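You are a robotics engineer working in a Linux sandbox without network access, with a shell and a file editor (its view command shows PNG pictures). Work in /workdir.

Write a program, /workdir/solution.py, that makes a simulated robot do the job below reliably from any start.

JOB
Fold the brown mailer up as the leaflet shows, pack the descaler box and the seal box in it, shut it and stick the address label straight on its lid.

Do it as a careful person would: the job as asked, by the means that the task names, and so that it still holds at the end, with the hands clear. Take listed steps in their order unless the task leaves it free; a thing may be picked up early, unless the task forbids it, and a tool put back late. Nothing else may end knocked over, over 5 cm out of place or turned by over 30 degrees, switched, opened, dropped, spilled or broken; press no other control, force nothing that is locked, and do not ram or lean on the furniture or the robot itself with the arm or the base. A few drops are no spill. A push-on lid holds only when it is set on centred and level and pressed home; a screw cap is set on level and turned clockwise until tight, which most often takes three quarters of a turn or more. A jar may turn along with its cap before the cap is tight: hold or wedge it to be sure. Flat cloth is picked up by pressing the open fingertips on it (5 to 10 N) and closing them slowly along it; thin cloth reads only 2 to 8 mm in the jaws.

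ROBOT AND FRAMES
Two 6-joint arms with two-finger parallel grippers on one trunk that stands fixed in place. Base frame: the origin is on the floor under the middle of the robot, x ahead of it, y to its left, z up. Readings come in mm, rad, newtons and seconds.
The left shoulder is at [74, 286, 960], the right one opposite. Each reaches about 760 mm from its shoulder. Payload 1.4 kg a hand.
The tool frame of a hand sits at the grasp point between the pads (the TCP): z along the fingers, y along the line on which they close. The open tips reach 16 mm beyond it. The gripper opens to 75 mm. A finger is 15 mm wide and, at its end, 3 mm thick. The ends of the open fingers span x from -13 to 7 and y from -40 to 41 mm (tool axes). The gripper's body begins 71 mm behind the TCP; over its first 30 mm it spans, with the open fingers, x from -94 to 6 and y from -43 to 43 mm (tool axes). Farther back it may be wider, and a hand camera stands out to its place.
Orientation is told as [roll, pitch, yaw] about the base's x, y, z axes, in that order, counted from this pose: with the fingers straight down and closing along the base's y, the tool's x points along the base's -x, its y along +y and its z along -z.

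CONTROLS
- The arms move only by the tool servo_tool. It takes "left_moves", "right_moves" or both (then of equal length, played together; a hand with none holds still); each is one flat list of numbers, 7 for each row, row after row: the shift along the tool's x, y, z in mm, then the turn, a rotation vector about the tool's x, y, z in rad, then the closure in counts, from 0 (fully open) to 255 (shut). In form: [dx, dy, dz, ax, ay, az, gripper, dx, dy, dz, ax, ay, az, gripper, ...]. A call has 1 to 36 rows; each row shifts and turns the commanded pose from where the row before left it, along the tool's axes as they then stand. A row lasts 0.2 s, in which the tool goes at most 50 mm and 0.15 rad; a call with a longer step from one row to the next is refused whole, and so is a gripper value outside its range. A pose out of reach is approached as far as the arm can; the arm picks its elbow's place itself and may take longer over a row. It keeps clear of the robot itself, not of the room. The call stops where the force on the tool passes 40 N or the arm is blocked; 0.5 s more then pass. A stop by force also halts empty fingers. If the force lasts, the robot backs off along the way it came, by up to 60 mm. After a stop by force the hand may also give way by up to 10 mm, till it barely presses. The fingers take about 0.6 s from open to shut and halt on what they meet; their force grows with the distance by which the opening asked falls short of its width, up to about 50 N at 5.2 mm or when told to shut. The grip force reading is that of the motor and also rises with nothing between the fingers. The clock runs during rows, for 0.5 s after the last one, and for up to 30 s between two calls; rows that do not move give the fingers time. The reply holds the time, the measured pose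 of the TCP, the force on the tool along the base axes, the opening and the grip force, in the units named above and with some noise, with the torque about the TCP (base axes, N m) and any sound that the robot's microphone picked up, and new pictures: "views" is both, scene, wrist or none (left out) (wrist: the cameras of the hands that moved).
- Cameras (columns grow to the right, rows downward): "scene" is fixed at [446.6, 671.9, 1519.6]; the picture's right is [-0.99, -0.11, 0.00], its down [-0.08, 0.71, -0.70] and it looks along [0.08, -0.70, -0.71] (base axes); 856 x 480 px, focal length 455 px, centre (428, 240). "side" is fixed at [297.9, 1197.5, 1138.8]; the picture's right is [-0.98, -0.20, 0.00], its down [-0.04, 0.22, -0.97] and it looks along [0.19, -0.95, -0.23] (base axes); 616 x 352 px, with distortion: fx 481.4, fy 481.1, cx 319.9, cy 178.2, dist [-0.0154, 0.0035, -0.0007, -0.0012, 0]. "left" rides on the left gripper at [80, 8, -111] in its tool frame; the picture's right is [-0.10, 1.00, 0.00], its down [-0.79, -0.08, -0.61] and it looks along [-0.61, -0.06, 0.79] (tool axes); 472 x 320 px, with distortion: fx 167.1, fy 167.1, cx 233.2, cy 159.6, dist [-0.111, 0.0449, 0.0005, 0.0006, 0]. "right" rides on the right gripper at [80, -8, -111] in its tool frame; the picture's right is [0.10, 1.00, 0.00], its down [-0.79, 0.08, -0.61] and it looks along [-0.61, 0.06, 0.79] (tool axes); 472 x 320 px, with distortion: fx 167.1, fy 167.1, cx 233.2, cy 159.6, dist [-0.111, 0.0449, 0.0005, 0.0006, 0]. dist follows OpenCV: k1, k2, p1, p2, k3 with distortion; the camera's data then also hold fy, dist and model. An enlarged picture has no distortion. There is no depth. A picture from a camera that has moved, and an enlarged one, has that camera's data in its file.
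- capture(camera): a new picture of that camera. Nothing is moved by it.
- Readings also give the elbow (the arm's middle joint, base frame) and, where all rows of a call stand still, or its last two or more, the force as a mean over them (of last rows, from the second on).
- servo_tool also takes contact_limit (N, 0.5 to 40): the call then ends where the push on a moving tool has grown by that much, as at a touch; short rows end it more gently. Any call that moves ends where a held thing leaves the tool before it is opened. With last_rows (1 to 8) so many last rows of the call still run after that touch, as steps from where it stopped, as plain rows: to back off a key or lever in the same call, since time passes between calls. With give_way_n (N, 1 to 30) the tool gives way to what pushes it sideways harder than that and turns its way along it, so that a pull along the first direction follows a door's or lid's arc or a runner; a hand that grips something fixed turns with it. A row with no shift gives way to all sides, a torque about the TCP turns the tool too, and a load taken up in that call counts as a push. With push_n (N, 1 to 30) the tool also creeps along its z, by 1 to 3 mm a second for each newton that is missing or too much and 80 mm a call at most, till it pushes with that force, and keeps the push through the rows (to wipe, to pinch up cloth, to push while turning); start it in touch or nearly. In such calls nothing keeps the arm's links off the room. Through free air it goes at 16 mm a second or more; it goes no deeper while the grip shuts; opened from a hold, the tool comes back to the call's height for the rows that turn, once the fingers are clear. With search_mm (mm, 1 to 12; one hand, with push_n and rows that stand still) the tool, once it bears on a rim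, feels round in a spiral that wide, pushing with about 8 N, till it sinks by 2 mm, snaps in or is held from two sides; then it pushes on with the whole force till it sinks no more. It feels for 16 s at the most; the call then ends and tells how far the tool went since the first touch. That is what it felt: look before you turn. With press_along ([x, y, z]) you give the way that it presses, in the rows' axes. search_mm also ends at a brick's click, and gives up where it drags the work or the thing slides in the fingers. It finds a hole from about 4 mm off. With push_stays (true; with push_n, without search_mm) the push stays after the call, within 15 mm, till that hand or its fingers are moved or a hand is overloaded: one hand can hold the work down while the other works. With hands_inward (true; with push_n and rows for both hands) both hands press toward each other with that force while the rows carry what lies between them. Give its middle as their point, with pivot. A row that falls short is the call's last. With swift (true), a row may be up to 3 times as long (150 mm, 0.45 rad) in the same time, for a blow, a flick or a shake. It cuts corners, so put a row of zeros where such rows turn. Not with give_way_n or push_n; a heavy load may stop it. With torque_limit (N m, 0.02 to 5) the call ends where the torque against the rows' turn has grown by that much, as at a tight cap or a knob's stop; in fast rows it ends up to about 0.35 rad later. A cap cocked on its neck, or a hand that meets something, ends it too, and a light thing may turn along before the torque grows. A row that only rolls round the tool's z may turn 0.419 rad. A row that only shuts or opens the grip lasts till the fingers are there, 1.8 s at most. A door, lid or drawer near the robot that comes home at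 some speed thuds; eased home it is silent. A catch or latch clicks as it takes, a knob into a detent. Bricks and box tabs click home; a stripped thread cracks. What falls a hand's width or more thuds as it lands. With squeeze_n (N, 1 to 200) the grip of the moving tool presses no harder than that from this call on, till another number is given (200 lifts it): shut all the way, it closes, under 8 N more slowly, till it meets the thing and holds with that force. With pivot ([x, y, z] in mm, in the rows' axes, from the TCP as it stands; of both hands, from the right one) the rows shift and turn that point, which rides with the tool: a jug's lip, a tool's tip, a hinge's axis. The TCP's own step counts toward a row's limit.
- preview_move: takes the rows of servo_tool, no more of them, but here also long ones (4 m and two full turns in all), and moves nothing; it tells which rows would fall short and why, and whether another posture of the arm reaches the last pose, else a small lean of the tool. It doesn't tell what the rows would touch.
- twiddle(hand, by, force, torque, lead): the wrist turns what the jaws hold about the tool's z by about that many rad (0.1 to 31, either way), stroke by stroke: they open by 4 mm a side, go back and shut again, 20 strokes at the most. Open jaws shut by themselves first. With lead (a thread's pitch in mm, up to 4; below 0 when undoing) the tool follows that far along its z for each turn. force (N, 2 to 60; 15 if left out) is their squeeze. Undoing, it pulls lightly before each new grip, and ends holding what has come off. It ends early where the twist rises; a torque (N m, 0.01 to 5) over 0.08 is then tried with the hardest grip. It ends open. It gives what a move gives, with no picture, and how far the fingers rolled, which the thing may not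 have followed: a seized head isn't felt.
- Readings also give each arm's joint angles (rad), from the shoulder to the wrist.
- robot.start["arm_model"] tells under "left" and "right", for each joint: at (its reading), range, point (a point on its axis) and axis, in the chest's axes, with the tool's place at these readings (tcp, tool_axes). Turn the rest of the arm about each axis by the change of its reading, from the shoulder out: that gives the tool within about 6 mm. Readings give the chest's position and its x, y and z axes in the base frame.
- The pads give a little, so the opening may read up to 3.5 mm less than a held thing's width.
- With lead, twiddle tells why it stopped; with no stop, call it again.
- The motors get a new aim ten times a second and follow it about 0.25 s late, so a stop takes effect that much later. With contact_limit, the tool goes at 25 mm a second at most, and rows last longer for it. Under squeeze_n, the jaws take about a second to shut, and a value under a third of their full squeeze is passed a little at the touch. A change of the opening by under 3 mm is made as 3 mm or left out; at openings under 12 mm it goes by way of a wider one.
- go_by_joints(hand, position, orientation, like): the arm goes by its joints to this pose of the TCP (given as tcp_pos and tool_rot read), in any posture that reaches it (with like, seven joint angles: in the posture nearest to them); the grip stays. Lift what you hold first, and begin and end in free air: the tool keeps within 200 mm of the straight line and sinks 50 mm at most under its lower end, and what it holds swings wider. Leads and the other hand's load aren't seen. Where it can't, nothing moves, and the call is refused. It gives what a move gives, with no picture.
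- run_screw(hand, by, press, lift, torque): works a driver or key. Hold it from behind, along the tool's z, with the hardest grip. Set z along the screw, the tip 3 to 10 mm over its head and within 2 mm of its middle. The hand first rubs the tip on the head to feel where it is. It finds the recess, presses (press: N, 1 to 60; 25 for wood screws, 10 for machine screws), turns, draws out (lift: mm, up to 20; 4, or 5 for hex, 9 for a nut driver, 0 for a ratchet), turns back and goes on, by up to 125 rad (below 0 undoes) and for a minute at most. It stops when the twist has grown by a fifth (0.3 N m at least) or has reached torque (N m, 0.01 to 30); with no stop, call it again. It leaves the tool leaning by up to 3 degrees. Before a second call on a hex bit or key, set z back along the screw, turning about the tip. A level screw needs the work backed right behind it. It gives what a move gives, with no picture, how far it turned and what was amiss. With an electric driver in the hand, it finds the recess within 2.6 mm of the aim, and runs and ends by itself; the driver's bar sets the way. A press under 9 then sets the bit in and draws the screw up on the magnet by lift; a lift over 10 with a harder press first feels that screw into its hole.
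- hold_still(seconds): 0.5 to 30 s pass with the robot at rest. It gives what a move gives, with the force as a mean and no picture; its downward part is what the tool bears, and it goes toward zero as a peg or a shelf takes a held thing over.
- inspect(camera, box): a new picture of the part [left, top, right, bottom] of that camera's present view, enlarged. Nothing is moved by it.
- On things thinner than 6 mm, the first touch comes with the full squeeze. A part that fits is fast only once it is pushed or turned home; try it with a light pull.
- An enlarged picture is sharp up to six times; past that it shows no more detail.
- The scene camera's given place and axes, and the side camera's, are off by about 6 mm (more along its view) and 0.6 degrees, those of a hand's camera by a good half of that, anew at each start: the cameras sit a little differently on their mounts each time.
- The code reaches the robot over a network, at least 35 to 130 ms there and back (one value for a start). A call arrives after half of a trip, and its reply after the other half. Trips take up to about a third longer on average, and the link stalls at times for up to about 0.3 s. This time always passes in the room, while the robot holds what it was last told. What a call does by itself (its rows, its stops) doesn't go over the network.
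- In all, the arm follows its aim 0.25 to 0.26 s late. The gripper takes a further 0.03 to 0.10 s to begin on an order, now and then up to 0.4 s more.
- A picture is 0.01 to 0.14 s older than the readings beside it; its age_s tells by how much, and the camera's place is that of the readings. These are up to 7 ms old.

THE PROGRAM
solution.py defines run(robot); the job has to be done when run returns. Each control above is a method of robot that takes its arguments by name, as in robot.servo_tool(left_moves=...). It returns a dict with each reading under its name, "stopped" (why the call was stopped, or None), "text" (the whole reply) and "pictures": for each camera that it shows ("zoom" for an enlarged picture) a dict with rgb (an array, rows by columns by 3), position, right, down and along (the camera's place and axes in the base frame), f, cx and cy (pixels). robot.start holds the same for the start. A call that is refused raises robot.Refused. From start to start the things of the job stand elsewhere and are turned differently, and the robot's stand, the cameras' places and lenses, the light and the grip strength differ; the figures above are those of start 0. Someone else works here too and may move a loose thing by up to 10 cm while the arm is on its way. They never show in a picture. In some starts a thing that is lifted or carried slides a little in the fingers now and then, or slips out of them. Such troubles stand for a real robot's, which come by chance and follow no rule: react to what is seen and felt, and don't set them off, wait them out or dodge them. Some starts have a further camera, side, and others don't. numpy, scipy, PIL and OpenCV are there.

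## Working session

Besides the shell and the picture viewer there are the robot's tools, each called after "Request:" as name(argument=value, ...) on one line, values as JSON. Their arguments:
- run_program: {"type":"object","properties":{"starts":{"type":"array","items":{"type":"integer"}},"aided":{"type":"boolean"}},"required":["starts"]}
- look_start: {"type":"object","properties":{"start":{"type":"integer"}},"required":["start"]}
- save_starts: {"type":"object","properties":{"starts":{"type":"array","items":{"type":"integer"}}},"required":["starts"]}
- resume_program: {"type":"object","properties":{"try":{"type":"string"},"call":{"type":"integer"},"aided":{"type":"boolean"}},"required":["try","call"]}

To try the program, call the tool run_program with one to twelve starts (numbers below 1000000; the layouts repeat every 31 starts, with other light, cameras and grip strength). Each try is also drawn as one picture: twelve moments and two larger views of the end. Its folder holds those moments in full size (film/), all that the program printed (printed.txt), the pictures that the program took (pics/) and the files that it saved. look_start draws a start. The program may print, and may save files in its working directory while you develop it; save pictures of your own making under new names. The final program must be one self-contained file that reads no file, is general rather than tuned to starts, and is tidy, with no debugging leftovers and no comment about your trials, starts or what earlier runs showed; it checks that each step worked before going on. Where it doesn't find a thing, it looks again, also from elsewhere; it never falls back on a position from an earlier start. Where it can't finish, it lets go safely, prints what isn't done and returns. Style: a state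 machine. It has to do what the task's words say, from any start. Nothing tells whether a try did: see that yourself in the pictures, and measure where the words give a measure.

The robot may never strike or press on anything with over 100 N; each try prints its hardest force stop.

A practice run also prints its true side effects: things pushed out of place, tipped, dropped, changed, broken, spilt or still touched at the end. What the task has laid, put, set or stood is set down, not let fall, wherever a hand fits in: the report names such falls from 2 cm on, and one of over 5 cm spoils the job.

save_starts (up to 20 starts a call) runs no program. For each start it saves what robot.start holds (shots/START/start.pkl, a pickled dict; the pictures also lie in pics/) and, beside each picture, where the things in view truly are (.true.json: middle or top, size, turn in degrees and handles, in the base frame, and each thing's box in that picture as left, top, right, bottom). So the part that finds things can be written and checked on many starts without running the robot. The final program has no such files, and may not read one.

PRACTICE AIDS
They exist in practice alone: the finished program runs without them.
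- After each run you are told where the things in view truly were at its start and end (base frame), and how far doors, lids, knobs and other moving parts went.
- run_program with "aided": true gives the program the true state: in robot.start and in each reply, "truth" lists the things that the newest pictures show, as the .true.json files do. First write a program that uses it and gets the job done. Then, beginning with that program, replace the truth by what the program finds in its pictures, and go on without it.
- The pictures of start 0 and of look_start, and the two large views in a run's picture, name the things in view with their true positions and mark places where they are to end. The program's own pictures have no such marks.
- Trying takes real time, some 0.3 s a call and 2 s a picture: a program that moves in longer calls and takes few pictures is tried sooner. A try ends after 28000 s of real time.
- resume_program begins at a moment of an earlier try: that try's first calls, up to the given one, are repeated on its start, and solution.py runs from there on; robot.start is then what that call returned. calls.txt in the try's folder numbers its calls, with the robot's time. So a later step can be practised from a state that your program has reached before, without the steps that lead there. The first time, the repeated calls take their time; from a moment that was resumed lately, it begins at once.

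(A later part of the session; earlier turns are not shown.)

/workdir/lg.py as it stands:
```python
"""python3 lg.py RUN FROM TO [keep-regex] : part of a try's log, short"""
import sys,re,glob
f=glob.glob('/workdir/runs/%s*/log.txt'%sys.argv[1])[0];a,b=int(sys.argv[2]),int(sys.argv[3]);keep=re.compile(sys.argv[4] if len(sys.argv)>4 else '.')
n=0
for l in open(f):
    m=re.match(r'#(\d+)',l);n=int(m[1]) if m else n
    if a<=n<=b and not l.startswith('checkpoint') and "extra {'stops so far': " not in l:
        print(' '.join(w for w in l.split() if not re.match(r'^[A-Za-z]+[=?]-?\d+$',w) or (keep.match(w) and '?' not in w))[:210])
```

```bash
cd /workdir; ls; wc -l src/*.py mock.py lg.py
```

```text
fit.py
layouts.json
lg.py
mock.py
mont.py
old
pics
plot.py
rect.py
runs
scan.py
shots
solution.py
src
start0
state_a.pkl
state_b.pkl
t_vis.py
truepose.json
   337 src/arms.py
   253 src/cameras.py
    87 src/dev.py
   566 src/folding.py
    81 src/geometry.py
   240 src/job.py
    71 src/mailer.py
   242 src/packing.py
   241 src/seeing.py
   286 src/skills.py
    97 mock.py
     8 lg.py
  2509 total
```

```bash
cd /workdir; cat src/geometry.py src/arms.py
```

```text
import re
from collections import Counter

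import cv2
import numpy as np
from scipy.ndimage import gaussian_filter1d, map_coordinates
from scipy.optimize import least_squares
from scipy.spatial.transform import Rotation

# ---------------------------------------------------------------- geometry (mm, N; degrees where named so)

TABLE = 740.0
X, Y, Z = np.eye(3)


def vec(*values):
    return np.array(values, float)


def unit(v):
    return np.asarray(v, float) / np.linalg.norm(v)


def rotation(vector):
    return cv2.Rodrigues(np.array(vector, float))[0]


def rotation_vector(matrix):
    return Rotation.from_matrix(matrix).as_rotvec()


def about(axis, degrees):
    return rotation(unit(axis) * np.radians(degrees))


def polar(degrees):
    return np.cos(np.radians(degrees)), np.sin(np.radians(degrees))


def wrap(degrees, period=360.0):
    return (degrees + period / 2) % period - period / 2


def tool_axes(fingers, flat_side):
    """Axes of a hand whose fingers point one way and whose flat (camera) side faces another."""
    z = unit(fingers)
    x = unit(flat_side - z * (z @ flat_side))
    return np.column_stack([x, np.cross(z, x), z])


class Frame:
    """A place on the table: an origin, turned about the vertical by yaw degrees."""

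    def __init__(self, x, y, yaw, z=TABLE):
        self.origin, self.yaw, self.axes = vec(x, y, z), float(yaw), about(Z, yaw)

    def __call__(self, *point):
        return self.origin + np.asarray(point if len(point) == 3 else point[0], float) @ self.axes.T

    def local(self, point):
        return (point - self.origin) @ self.axes

    def moved(self, dx, dy, turn):
        other = Frame(self.origin[0] + dx, self.origin[1] + dy, self.yaw + turn, self.origin[2])
        other.axes = about(Z, turn) @ self.axes
        return other

    def within(self, x, y, z=0.0, turn=0.0):
        """A level place that is given in this one's axes."""
        x, y, z = self(x, y, z)
        return Frame(x, y, self.yaw + turn, z)

    def raised(self, height, pivot=(0, 0, 0), turn=np.eye(3)):
        """This place lifted off the table, and tilted about one of its points by a turn in its own axes."""
        other = Frame(0, 0, self.yaw)
        other.origin, other.axes = self(pivot - turn @ pivot) + height * Z, self.axes @ turn
        return other


class Trouble(Exception):
    """A step did not go as it should."""
from geometry import *

# ---------------------------------------------------------------- the arms

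SHOULDER = {"left": vec(60, 300, 960), "right": vec(60, -300, 960)}
UPPER_ARM, FOREARM, WRIST, HAND, HAND_OFFSET, ELBOW_BEND = 264.0, 252.3, 74.0, 166.5, 43.3, 0.2402
JOINT_LOW = vec(-2.583, -1.536, 0.49, -1.536, 0.035, -2.059)
JOINT_HIGH = vec(2.583, 2.059, 3.054, 1.536, 3.107, 2.059)
SERVO_GIVE = 1e-3 / vec(80, 80, 80, 10, 10, 10)  # rad per N mm, seen in the readings
LINK_GIVE = 1e-3 * np.radians([0.05, 0.03, 0.02, 0.55, 0.8, 0.6])  # rad per N mm, not seen in them
JOINT_PLAY = np.radians([0.12, 0.03, 0, 0, 0.03, 0.05])
MOST_STRAIN = 0.15  # rad; a joint that stays much farther than this behind its aim counts as blocked
BLOCKED = 4.5  # N, more than the joints' friction explains
OPEN = 75.0
TIP = vec(0, 0, 16)


def arm_points(side, q):
    """Tool position and axes, and the shoulder, elbow and two wrist points, at these joint angles."""
    out = vec(np.cos(q[0]), np.sin(q[0]), 0)
    across = vec(-out[1], out[0], 0)

    def link(angle):
        return np.sin(angle) * out + np.cos(angle) * Z

    pitch = q[1] + q[2] + q[3]
    shoulder = SHOULDER[side] + 20 * out
    elbow = shoulder + UPPER_ARM * link(q[1])
    wrist = elbow + FOREARM * link(q[1] + q[2] - ELBOW_BEND)
    knuckle = wrist + WRIST * link(pitch)
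    z = link(pitch) * np.sin(q[4]) - across * np.cos(q[4])
    y0 = link(pitch) * np.cos(q[4]) + across * np.sin(q[4])
    x0 = link(pitch + np.pi / 2)
    x, y = x0 * np.cos(q[5]) + y0 * np.sin(q[5]), y0 * np.cos(q[5]) - x0 * np.sin(q[5])
    return knuckle + HAND * z + HAND_OFFSET * x, np.array([x, y, z]).T, (shoulder, elbow, wrist, knuckle)


def arm_joints(side, position, axes, straightest=0.0):
    """Joint angles that put the tool there; for a pose too far away the elbow is as straight as is allowed."""
    x, z = axes[:, 0], axes[:, 2]
    knuckle = position - HAND * z - HAND_OFFSET * x - SHOULDER[side]
    heading = np.arctan2(knuckle[1], knuckle[0])
    out = vec(np.cos(heading), np.sin(heading), 0)
    across = vec(-out[1], out[0], 0)
    pitch = np.arctan2(z @ out, z[2]) % (2 * np.pi)
    swing = np.arccos(np.clip(-z @ across, -1, 1))
    r, h = knuckle @ out - 20 - WRIST * np.sin(pitch), knuckle[2] - WRIST * np.cos(pitch)
    elbow = np.arccos(np.clip((r * r + h * h - UPPER_ARM**2 - FOREARM**2) / (2 * UPPER_ARM * FOREARM), -1, np.cos(straightest)))
    lift = np.arctan2(r, h) - np.arctan2(FOREARM * np.sin(elbow), UPPER_ARM + FOREARM * np.cos(elbow))
    x0 = np.cos(pitch) * out - np.sin(pitch) * Z
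    y0 = (np.sin(pitch) * out + np.cos(pitch) * Z) * np.cos(swing) + across * np.sin(swing)
    return vec(heading, lift, elbow + ELBOW_BEND, pitch - lift - elbow - ELBOW_BEND, swing, np.arctan2(x @ y0, x @ x0))


def joint_room(q):
    return min((q - JOINT_LOW).min(), (JOINT_HIGH - q).min())


def jacobian(side, q, at):
    """Motion (shift over turn) of a point of the tool for each joint."""
    position, axes, (shoulder, elbow, wrist, knuckle) = arm_points(side, q)
    across = vec(-np.sin(q[0]), np.cos(q[0]), 0)
    spin = np.array([Z, across, across, across, np.cross(knuckle - wrist, across) / WRIST, axes[:, 2]])
    levers = position + axes @ at - np.array([SHOULDER[side], shoulder, elbow, wrist, knuckle, knuckle])
    return np.vstack([np.cross(spin, levers).T, spin.T])


def sag(side, q):
    """How far the hand's weight bends the wrist."""
    return LINK_GIVE * vec(0, 0, 0, 1, 1, 0) * jacobian(side, q, vec(-30, 0, -120))[2] * -8.8


def arm_spheres(side, q, gap):
    """Rows of x, y, z, radius that cover an arm."""
    position, axes, (shoulder, elbow, wrist, knuckle) = arm_points(side, q)
    back = np.cross(knuckle - wrist, vec(-np.sin(q[0]), np.cos(q[0]), 0)) / WRIST
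    rods = [(shoulder, elbow, 42, 7), (elbow, wrist, 40, 8), (wrist, knuckle, 34, 3),
            (knuckle + 25 * back, knuckle + 60 * back, 32, 2), (wrist + 25 * back, wrist + 55 * back, 28, 2)]
    hand = [((-43, 0, -180), (-43, 0, -100), 30, 4), ((0, 0, -118), (70, 0, -118), 12, 4), ((87, 0, -118),) * 2 + (22, 1)]
    hand += [((-82, y, -78), (-8, y, -78), 17, 4) for y in (-28, 0, 28)]
    for s in (-1, 1):
        y = s * gap / 2
        hand += [((-88, y + s * 13, -58), (-6, y + s * 13, -58), 15, 5), ((-50, y + s * 9, -40), (-4, y + s * 9, -36), 12, 3),
                 ((-22, y + s * 6, -16), (-2, y + s * 6, -16), 10, 2), ((-6, y + s * 3, -2), (0, y + s, 10), 8, 2)]
    rods += [(position + axes @ a, position + axes @ b, r, n) for a, b, r, n in hand]
    return np.vstack([np.c_[np.linspace(a, b, n), np.full(n, r)] for a, b, r, n in rods])


def gap_between(a, b):
    return (np.linalg.norm(a[:, None, :3] - b[None, :, :3], axis=2) - a[:, None, 3] - b[None, :, 3]).min()


def gap_to_trunk(spheres):
    s = spheres[5:]
    return (np.hypot(np.maximum(s[:, 0] - 178, 0), np.maximum(abs(s[:, 2] - 850) - 50, 0)) - s[:, 3]).min()


class Goal:
    """Where a point of the tool is to be, how the tool is turned, its opening, and the force it exerts there."""

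    def __init__(self, point, axes, gap=0.0, at=TIP, force=(0, 0, 0)):
        self.point, self.axes, self.gap = np.array(point, float), axes, float(gap)
        self.at, self.force = np.array(at, float), np.array(force, float)

    @property
    def position(self):
        return self.point - self.axes @ self.at

    def but(self, **changes):
        return Goal(**{**vars(self), **changes})

    def shifted(self, shift, **changes):
        return self.but(point=self.point + shift, **changes)

    def held_at(self, at):
        return self.but(point=self.position + self.axes @ at, at=at)

    def turned(self, centre, turn, **changes):
        return self.but(point=centre + turn @ (self.point - centre), axes=turn @ self.axes).but(**changes)

    def carried(self, start, end, **changes):
        """This goal, moved along with a thing from one frame to another."""
        return self.but(point=end(start.local(self.point)), axes=end.axes @ start.axes.T @ self.axes, **changes)

    def toward(self, other, t):
        start = self.held_at(other.at)
        return other.but(point=start.point + t * (other.point - start.point), force=start.force + t * (other.force - start.force),
                         axes=start.axes @ rotation(t * rotation_vector(start.axes.T @ other.axes)))


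class Arm:
    """One arm: its readings, its present aim, and how its true pose differs from the read one."""

    holding, load = False, np.zeros((0, 4))

    def __init__(self, side, reply):
        self.side = side
        self.errors = np.zeros(17)  # joint zeros, shift and tilt of the shoulder, shift and turn of the camera
        self.read(reply)
        self.resync()

    @property
    def loaded(self):
        return self.holding and len(self.load) > 0

    def unload(self):
        self.holding, self.load = False, Arm.load

    def read(self, reply):
        axes = Rotation.from_euler("xyz", reply[self.side + "_tool_rot"]).as_matrix() * [-1, 1, -1]
        self.joints = arm_joints(self.side, vec(*reply[self.side + "_tcp_pos"]), axes)
        self.gap = reply[self.side + "_finger_gap"]
        self.wrench = np.r_[reply[self.side + "_contact_force"], 1000 * vec(*reply[self.side + "_ft_torque"])]

    def resync(self):
        """Takes the aim from the readings: it lies as far beyond the joints as it must to make the force that is read."""
        force = -self.wrench[:3] * (np.linalg.norm(self.wrench[:3]) > BLOCKED)
        self.aim, self.trim = self.joints + SERVO_GIVE * (force @ jacobian(self.side, self.joints, np.zeros(3))[:3]), np.zeros(6)
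        self.goal = Goal(*self.pose(), gap=getattr(self, "goal", self).gap, at=np.zeros(3))

    def bent(self, joints):
        strain = self.aim - joints
        return joints + sag(self.side, joints) - strain * LINK_GIVE / SERVO_GIVE - JOINT_PLAY * np.tanh(strain / 0.003)

    def pose_at(self, bent, errors):
        position, axes, _ = arm_points(self.side, bent + errors[:6])
        tilt, base = rotation([*errors[9:11], 0]), SHOULDER[self.side]
        return base + errors[6:9] + tilt @ (position - base), tilt @ axes

    def pose(self):
        return self.pose_at(self.bent(self.joints), self.errors)

    def point(self, at=TIP):
        position, axes = self.pose()
        return position + axes @ at

    def joints_for(self, goal):
        tilt, base = rotation([*self.errors[9:11], 0]), SHOULDER[self.side]
        q = arm_joints(self.side, base + (goal.position - base - self.errors[6:9]) @ tilt, tilt.T @ goal.axes, 0.29) - self.errors[:6]
        return q - sag(self.side, q)

    def aim_for(self, goal):
        q = self.joints_for(goal)
        torques = goal.force @ jacobian(self.side, q, goal.at)[:3]
        strain = abs(SERVO_GIVE * torques + self.trim).max()
        aim = q + ((SERVO_GIVE + LINK_GIVE) * torques + self.trim) * MOST_STRAIN / max(strain, MOST_STRAIN)
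        return np.clip(aim, JOINT_LOW + 0.01, JOINT_HIGH - 0.01)

    def goal_at(self, joints, **rest):
        return Goal(*self.pose_at(joints + sag(self.side, joints), self.errors), at=np.zeros(3), **rest)

    def reaches(self, goal):
        """Whether the arm comes at least near to a goal."""
        joints = self.joints_for(goal)
        return joint_room(joints) > -0.15 and np.linalg.norm(self.goal_at(joints).position - goal.position) < 20

    def spheres(self, joints=None, gap=None):
        """Spheres that cover the arm and its load, as it stands or at other joint angles."""
        joints = (self.joints if joints is None else joints) + self.errors[:6]
        spheres = arm_spheres(self.side, joints, self.gap if gap is None else gap)
        if self.loaded:
            position, axes, _ = arm_points(self.side, joints)
            spheres = np.vstack([spheres, np.c_[position + self.load[:, :3] @ axes.T, self.load[:, 3]]])
        return spheres + [*self.errors[6:9], 0]

    def push(self):
        """The force that the tool exerts, reckoned from how far the joints stay behind their aim."""
        weight = 1 / vec(1, 1.5, 1.5, 0.25, 0.15, 0.15)
        lever = jacobian(self.side, self.joints, self.goal.at)[:3].T
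        return np.linalg.lstsq(lever * weight[:, None], (self.aim - self.joints) / SERVO_GIVE * weight, rcond=None)[0]

    def miss(self, pressed=()):
        """Shift and turn from the true pose to the goal, without the shift along the directions pressed."""
        position, axes = self.pose()
        shift = self.goal.point - position - axes @ self.goal.at
        for direction in pressed:
            shift -= unit(direction) * (shift @ unit(direction))
        return np.r_[shift, rotation_vector(self.goal.axes @ axes.T)]

    def correct(self, pressed=(), gain=1.0):
        weight = vec(1, 1, 1, 150, 150, 150)
        motion = jacobian(self.side, self.joints, self.goal.at) * weight[:, None]
        change = np.linalg.solve(motion.T @ motion + 25.0**2 * np.eye(6), motion.T @ (weight * self.miss(pressed)))
        limit = vec(0.04, 0.04, 0.05, 0.15, 0.15, 0.1)
        self.trim = np.clip(self.trim + gain * change, -limit, limit)


class Hands:
    """Moves both arms, in true coordinates."""

    def __init__(self, robot):
        self.robot, self.heard = robot, ""
        self.arms = {side: Arm(side, robot.start) for side in SHOULDER}

    def __getitem__(self, side):
        return self.arms[side]

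    def take(self, reply):
        for arm in self.arms.values():
            arm.read(reply)
        self.heard += reply.get("heard") or ""
        return reply

    def move(self, speed=150.0, turn=35.0, dwell=0, options=None, **paths):
        """Each hand named goes straight from goal to goal; speed in mm and turn in degrees a second."""
        paths = {side: path if isinstance(path, list) else [path] for side, path in paths.items()}
        steps = {side: [] for side in paths}
        last = {side: self[side].goal for side in paths}
        for k in range(max(map(len, paths.values()))):
            goals = {side: path[min(k, len(path) - 1)] for side, path in paths.items()}
            seconds = 0.01
            for side, goal in goals.items():
                a, b = (arm_points(side, self[side].aim_for(g)) for g in (last[side], goal))
                seconds = max(seconds, np.linalg.norm(a[0] - b[0]) / speed,
                              np.degrees(np.linalg.norm(rotation_vector(a[1].T @ b[1]))) / turn)
            count = int(np.ceil(seconds / 0.2))
            for side, goal in goals.items():
                steps[side] += [last[side].toward(goal, (i + 1) / count) for i in range(count)]
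            last = goals
        self.play({side: goals + goals[-1:] * dwell for side, goals in steps.items()}, options or {})

    def rows_for(self, steps):
        """The rows that take the hands through their goals: for each hand, the row itself and the aim and goal at its end."""
        rows, aims = [], {side: self[side].aim for side in steps}
        for index, goals in enumerate(dict(zip(steps, row)) for row in zip(*steps.values())):
            targets, legs = {side: self[side].aim_for(goal) for side, goal in goals.items()}, {}
            for side in steps:
                if not self[side].reaches(goals[side]):
                    raise Trouble(f"the {side} hand cannot reach {goals[side].point.round()}")
                (p0, r0, _), (p1, r1, _) = arm_points(side, aims[side]), arm_points(side, targets[side])
                legs[side] = (p1 - p0) @ r0, rotation_vector(r0.T @ r1)
            count = int(max(max(np.linalg.norm(shift) / 49, np.linalg.norm(turn) / 0.148) for shift, turn in legs.values())) + 1
            for i in range(count):
                rows.append({side: ([*(shift @ rotation(turn * i / count) / count), *(turn / count),
                                     round(255 * (1 - np.clip(goals[side].gap / OPEN, 0, 1)))],
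                                    aims[side] + (targets[side] - aims[side]) * (i + 1) / count, goals[side])
                             for side, (shift, turn) in legs.items()} | {"step": index, "whole": i == count - 1})
            aims = targets
        return rows

    def play(self, steps, options, retries=1):
        """Sends the rows. Where a call is cut short, the hands take up their aims again and go on from there, once."""
        rows = self.rows_for(steps)
        while rows:
            size = max(i for i, row in enumerate(rows[:36]) if row["whole"]) + 1
            batch, rows = rows[:size], rows[size:]
            moves = {side + "_moves": [float(v) for row in batch for v in row[side][0]] for side in steps}
            reply = self.take(self.robot.servo_tool(views="none", **moves, **options))
            for side in steps:
                _, self[side].aim, self[side].goal = batch[-1][side]
            cut = reply["stopped"] or next((reply[key] for key in reply if "out of reach" in key), None)
            if cut:
                idle = {side: (arm.goal, arm.trim) for side, arm in self.arms.items() if side not in steps and reply["stopped"]}
                for side in [*steps, *idle]:
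                    self[side].resync()
                for side, (goal, self[side].trim) in idle.items():
                    self.move(speed=80, **{side: goal})
                near = all(np.linalg.norm(self[side].point(goals[-1].at) - goals[-1].point) < 12 for side, goals in steps.items())
                lost = [side for side in steps if "left the tool" in cut and side in cut.split(":")[0] and self[side].holding]
                for side in lost:
                    self[side].unload()
                if lost or not (retries or near):
                    raise Trouble(f"a move was cut short: {cut}")
                if retries:
                    row = re.search(r"row (\d+)", cut)
                    step = batch[min(int(row[1]), size) - 1 if row else -1]["step"]
                    self.play({side: goals[step:] for side, goals in steps.items()}, options, retries - 1)
                return

    def settle(self, side, pressed=(), within=0.7, tries=4):
        """Corrects the aim until the hand is at its goal, other than along the directions it presses."""
        arm = self[side]
        for _ in range(tries):
            miss, trim = arm.miss(pressed), arm.trim
            if np.linalg.norm(miss[:3]) < within and np.linalg.norm(miss[3:]) < 0.02:
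                break
            arm.correct(pressed)
            self.move(dwell=1, **{side: arm.goal})
            if (arm.push() - arm.goal.force) @ unit(miss[:3]) > BLOCKED:
                arm.trim = trim
                self.move(**{side: arm.goal})
                break

    def track(self, side, goals, pressed=(), speed=60.0):
        """Follows the goals one by one, correcting the aim on the way."""
        for goal in goals:
            self.move(speed=speed, **{side: goal})
            self[side].correct(pressed(goal) if callable(pressed) else pressed, gain=0.6)

    def press(self, dwell=1, **forces):
        """Each hand named exerts a force from where it now is."""
        for side in forces:
            self[side].trim = np.zeros(6)
        self.move(speed=80, dwell=dwell, **{side: self[side].goal.but(point=self[side].point(self[side].goal.at), force=force) for side, force in forces.items()})

    def wait(self, seconds=0.5):
        self.take(self.robot.hold_still(seconds=seconds))
```

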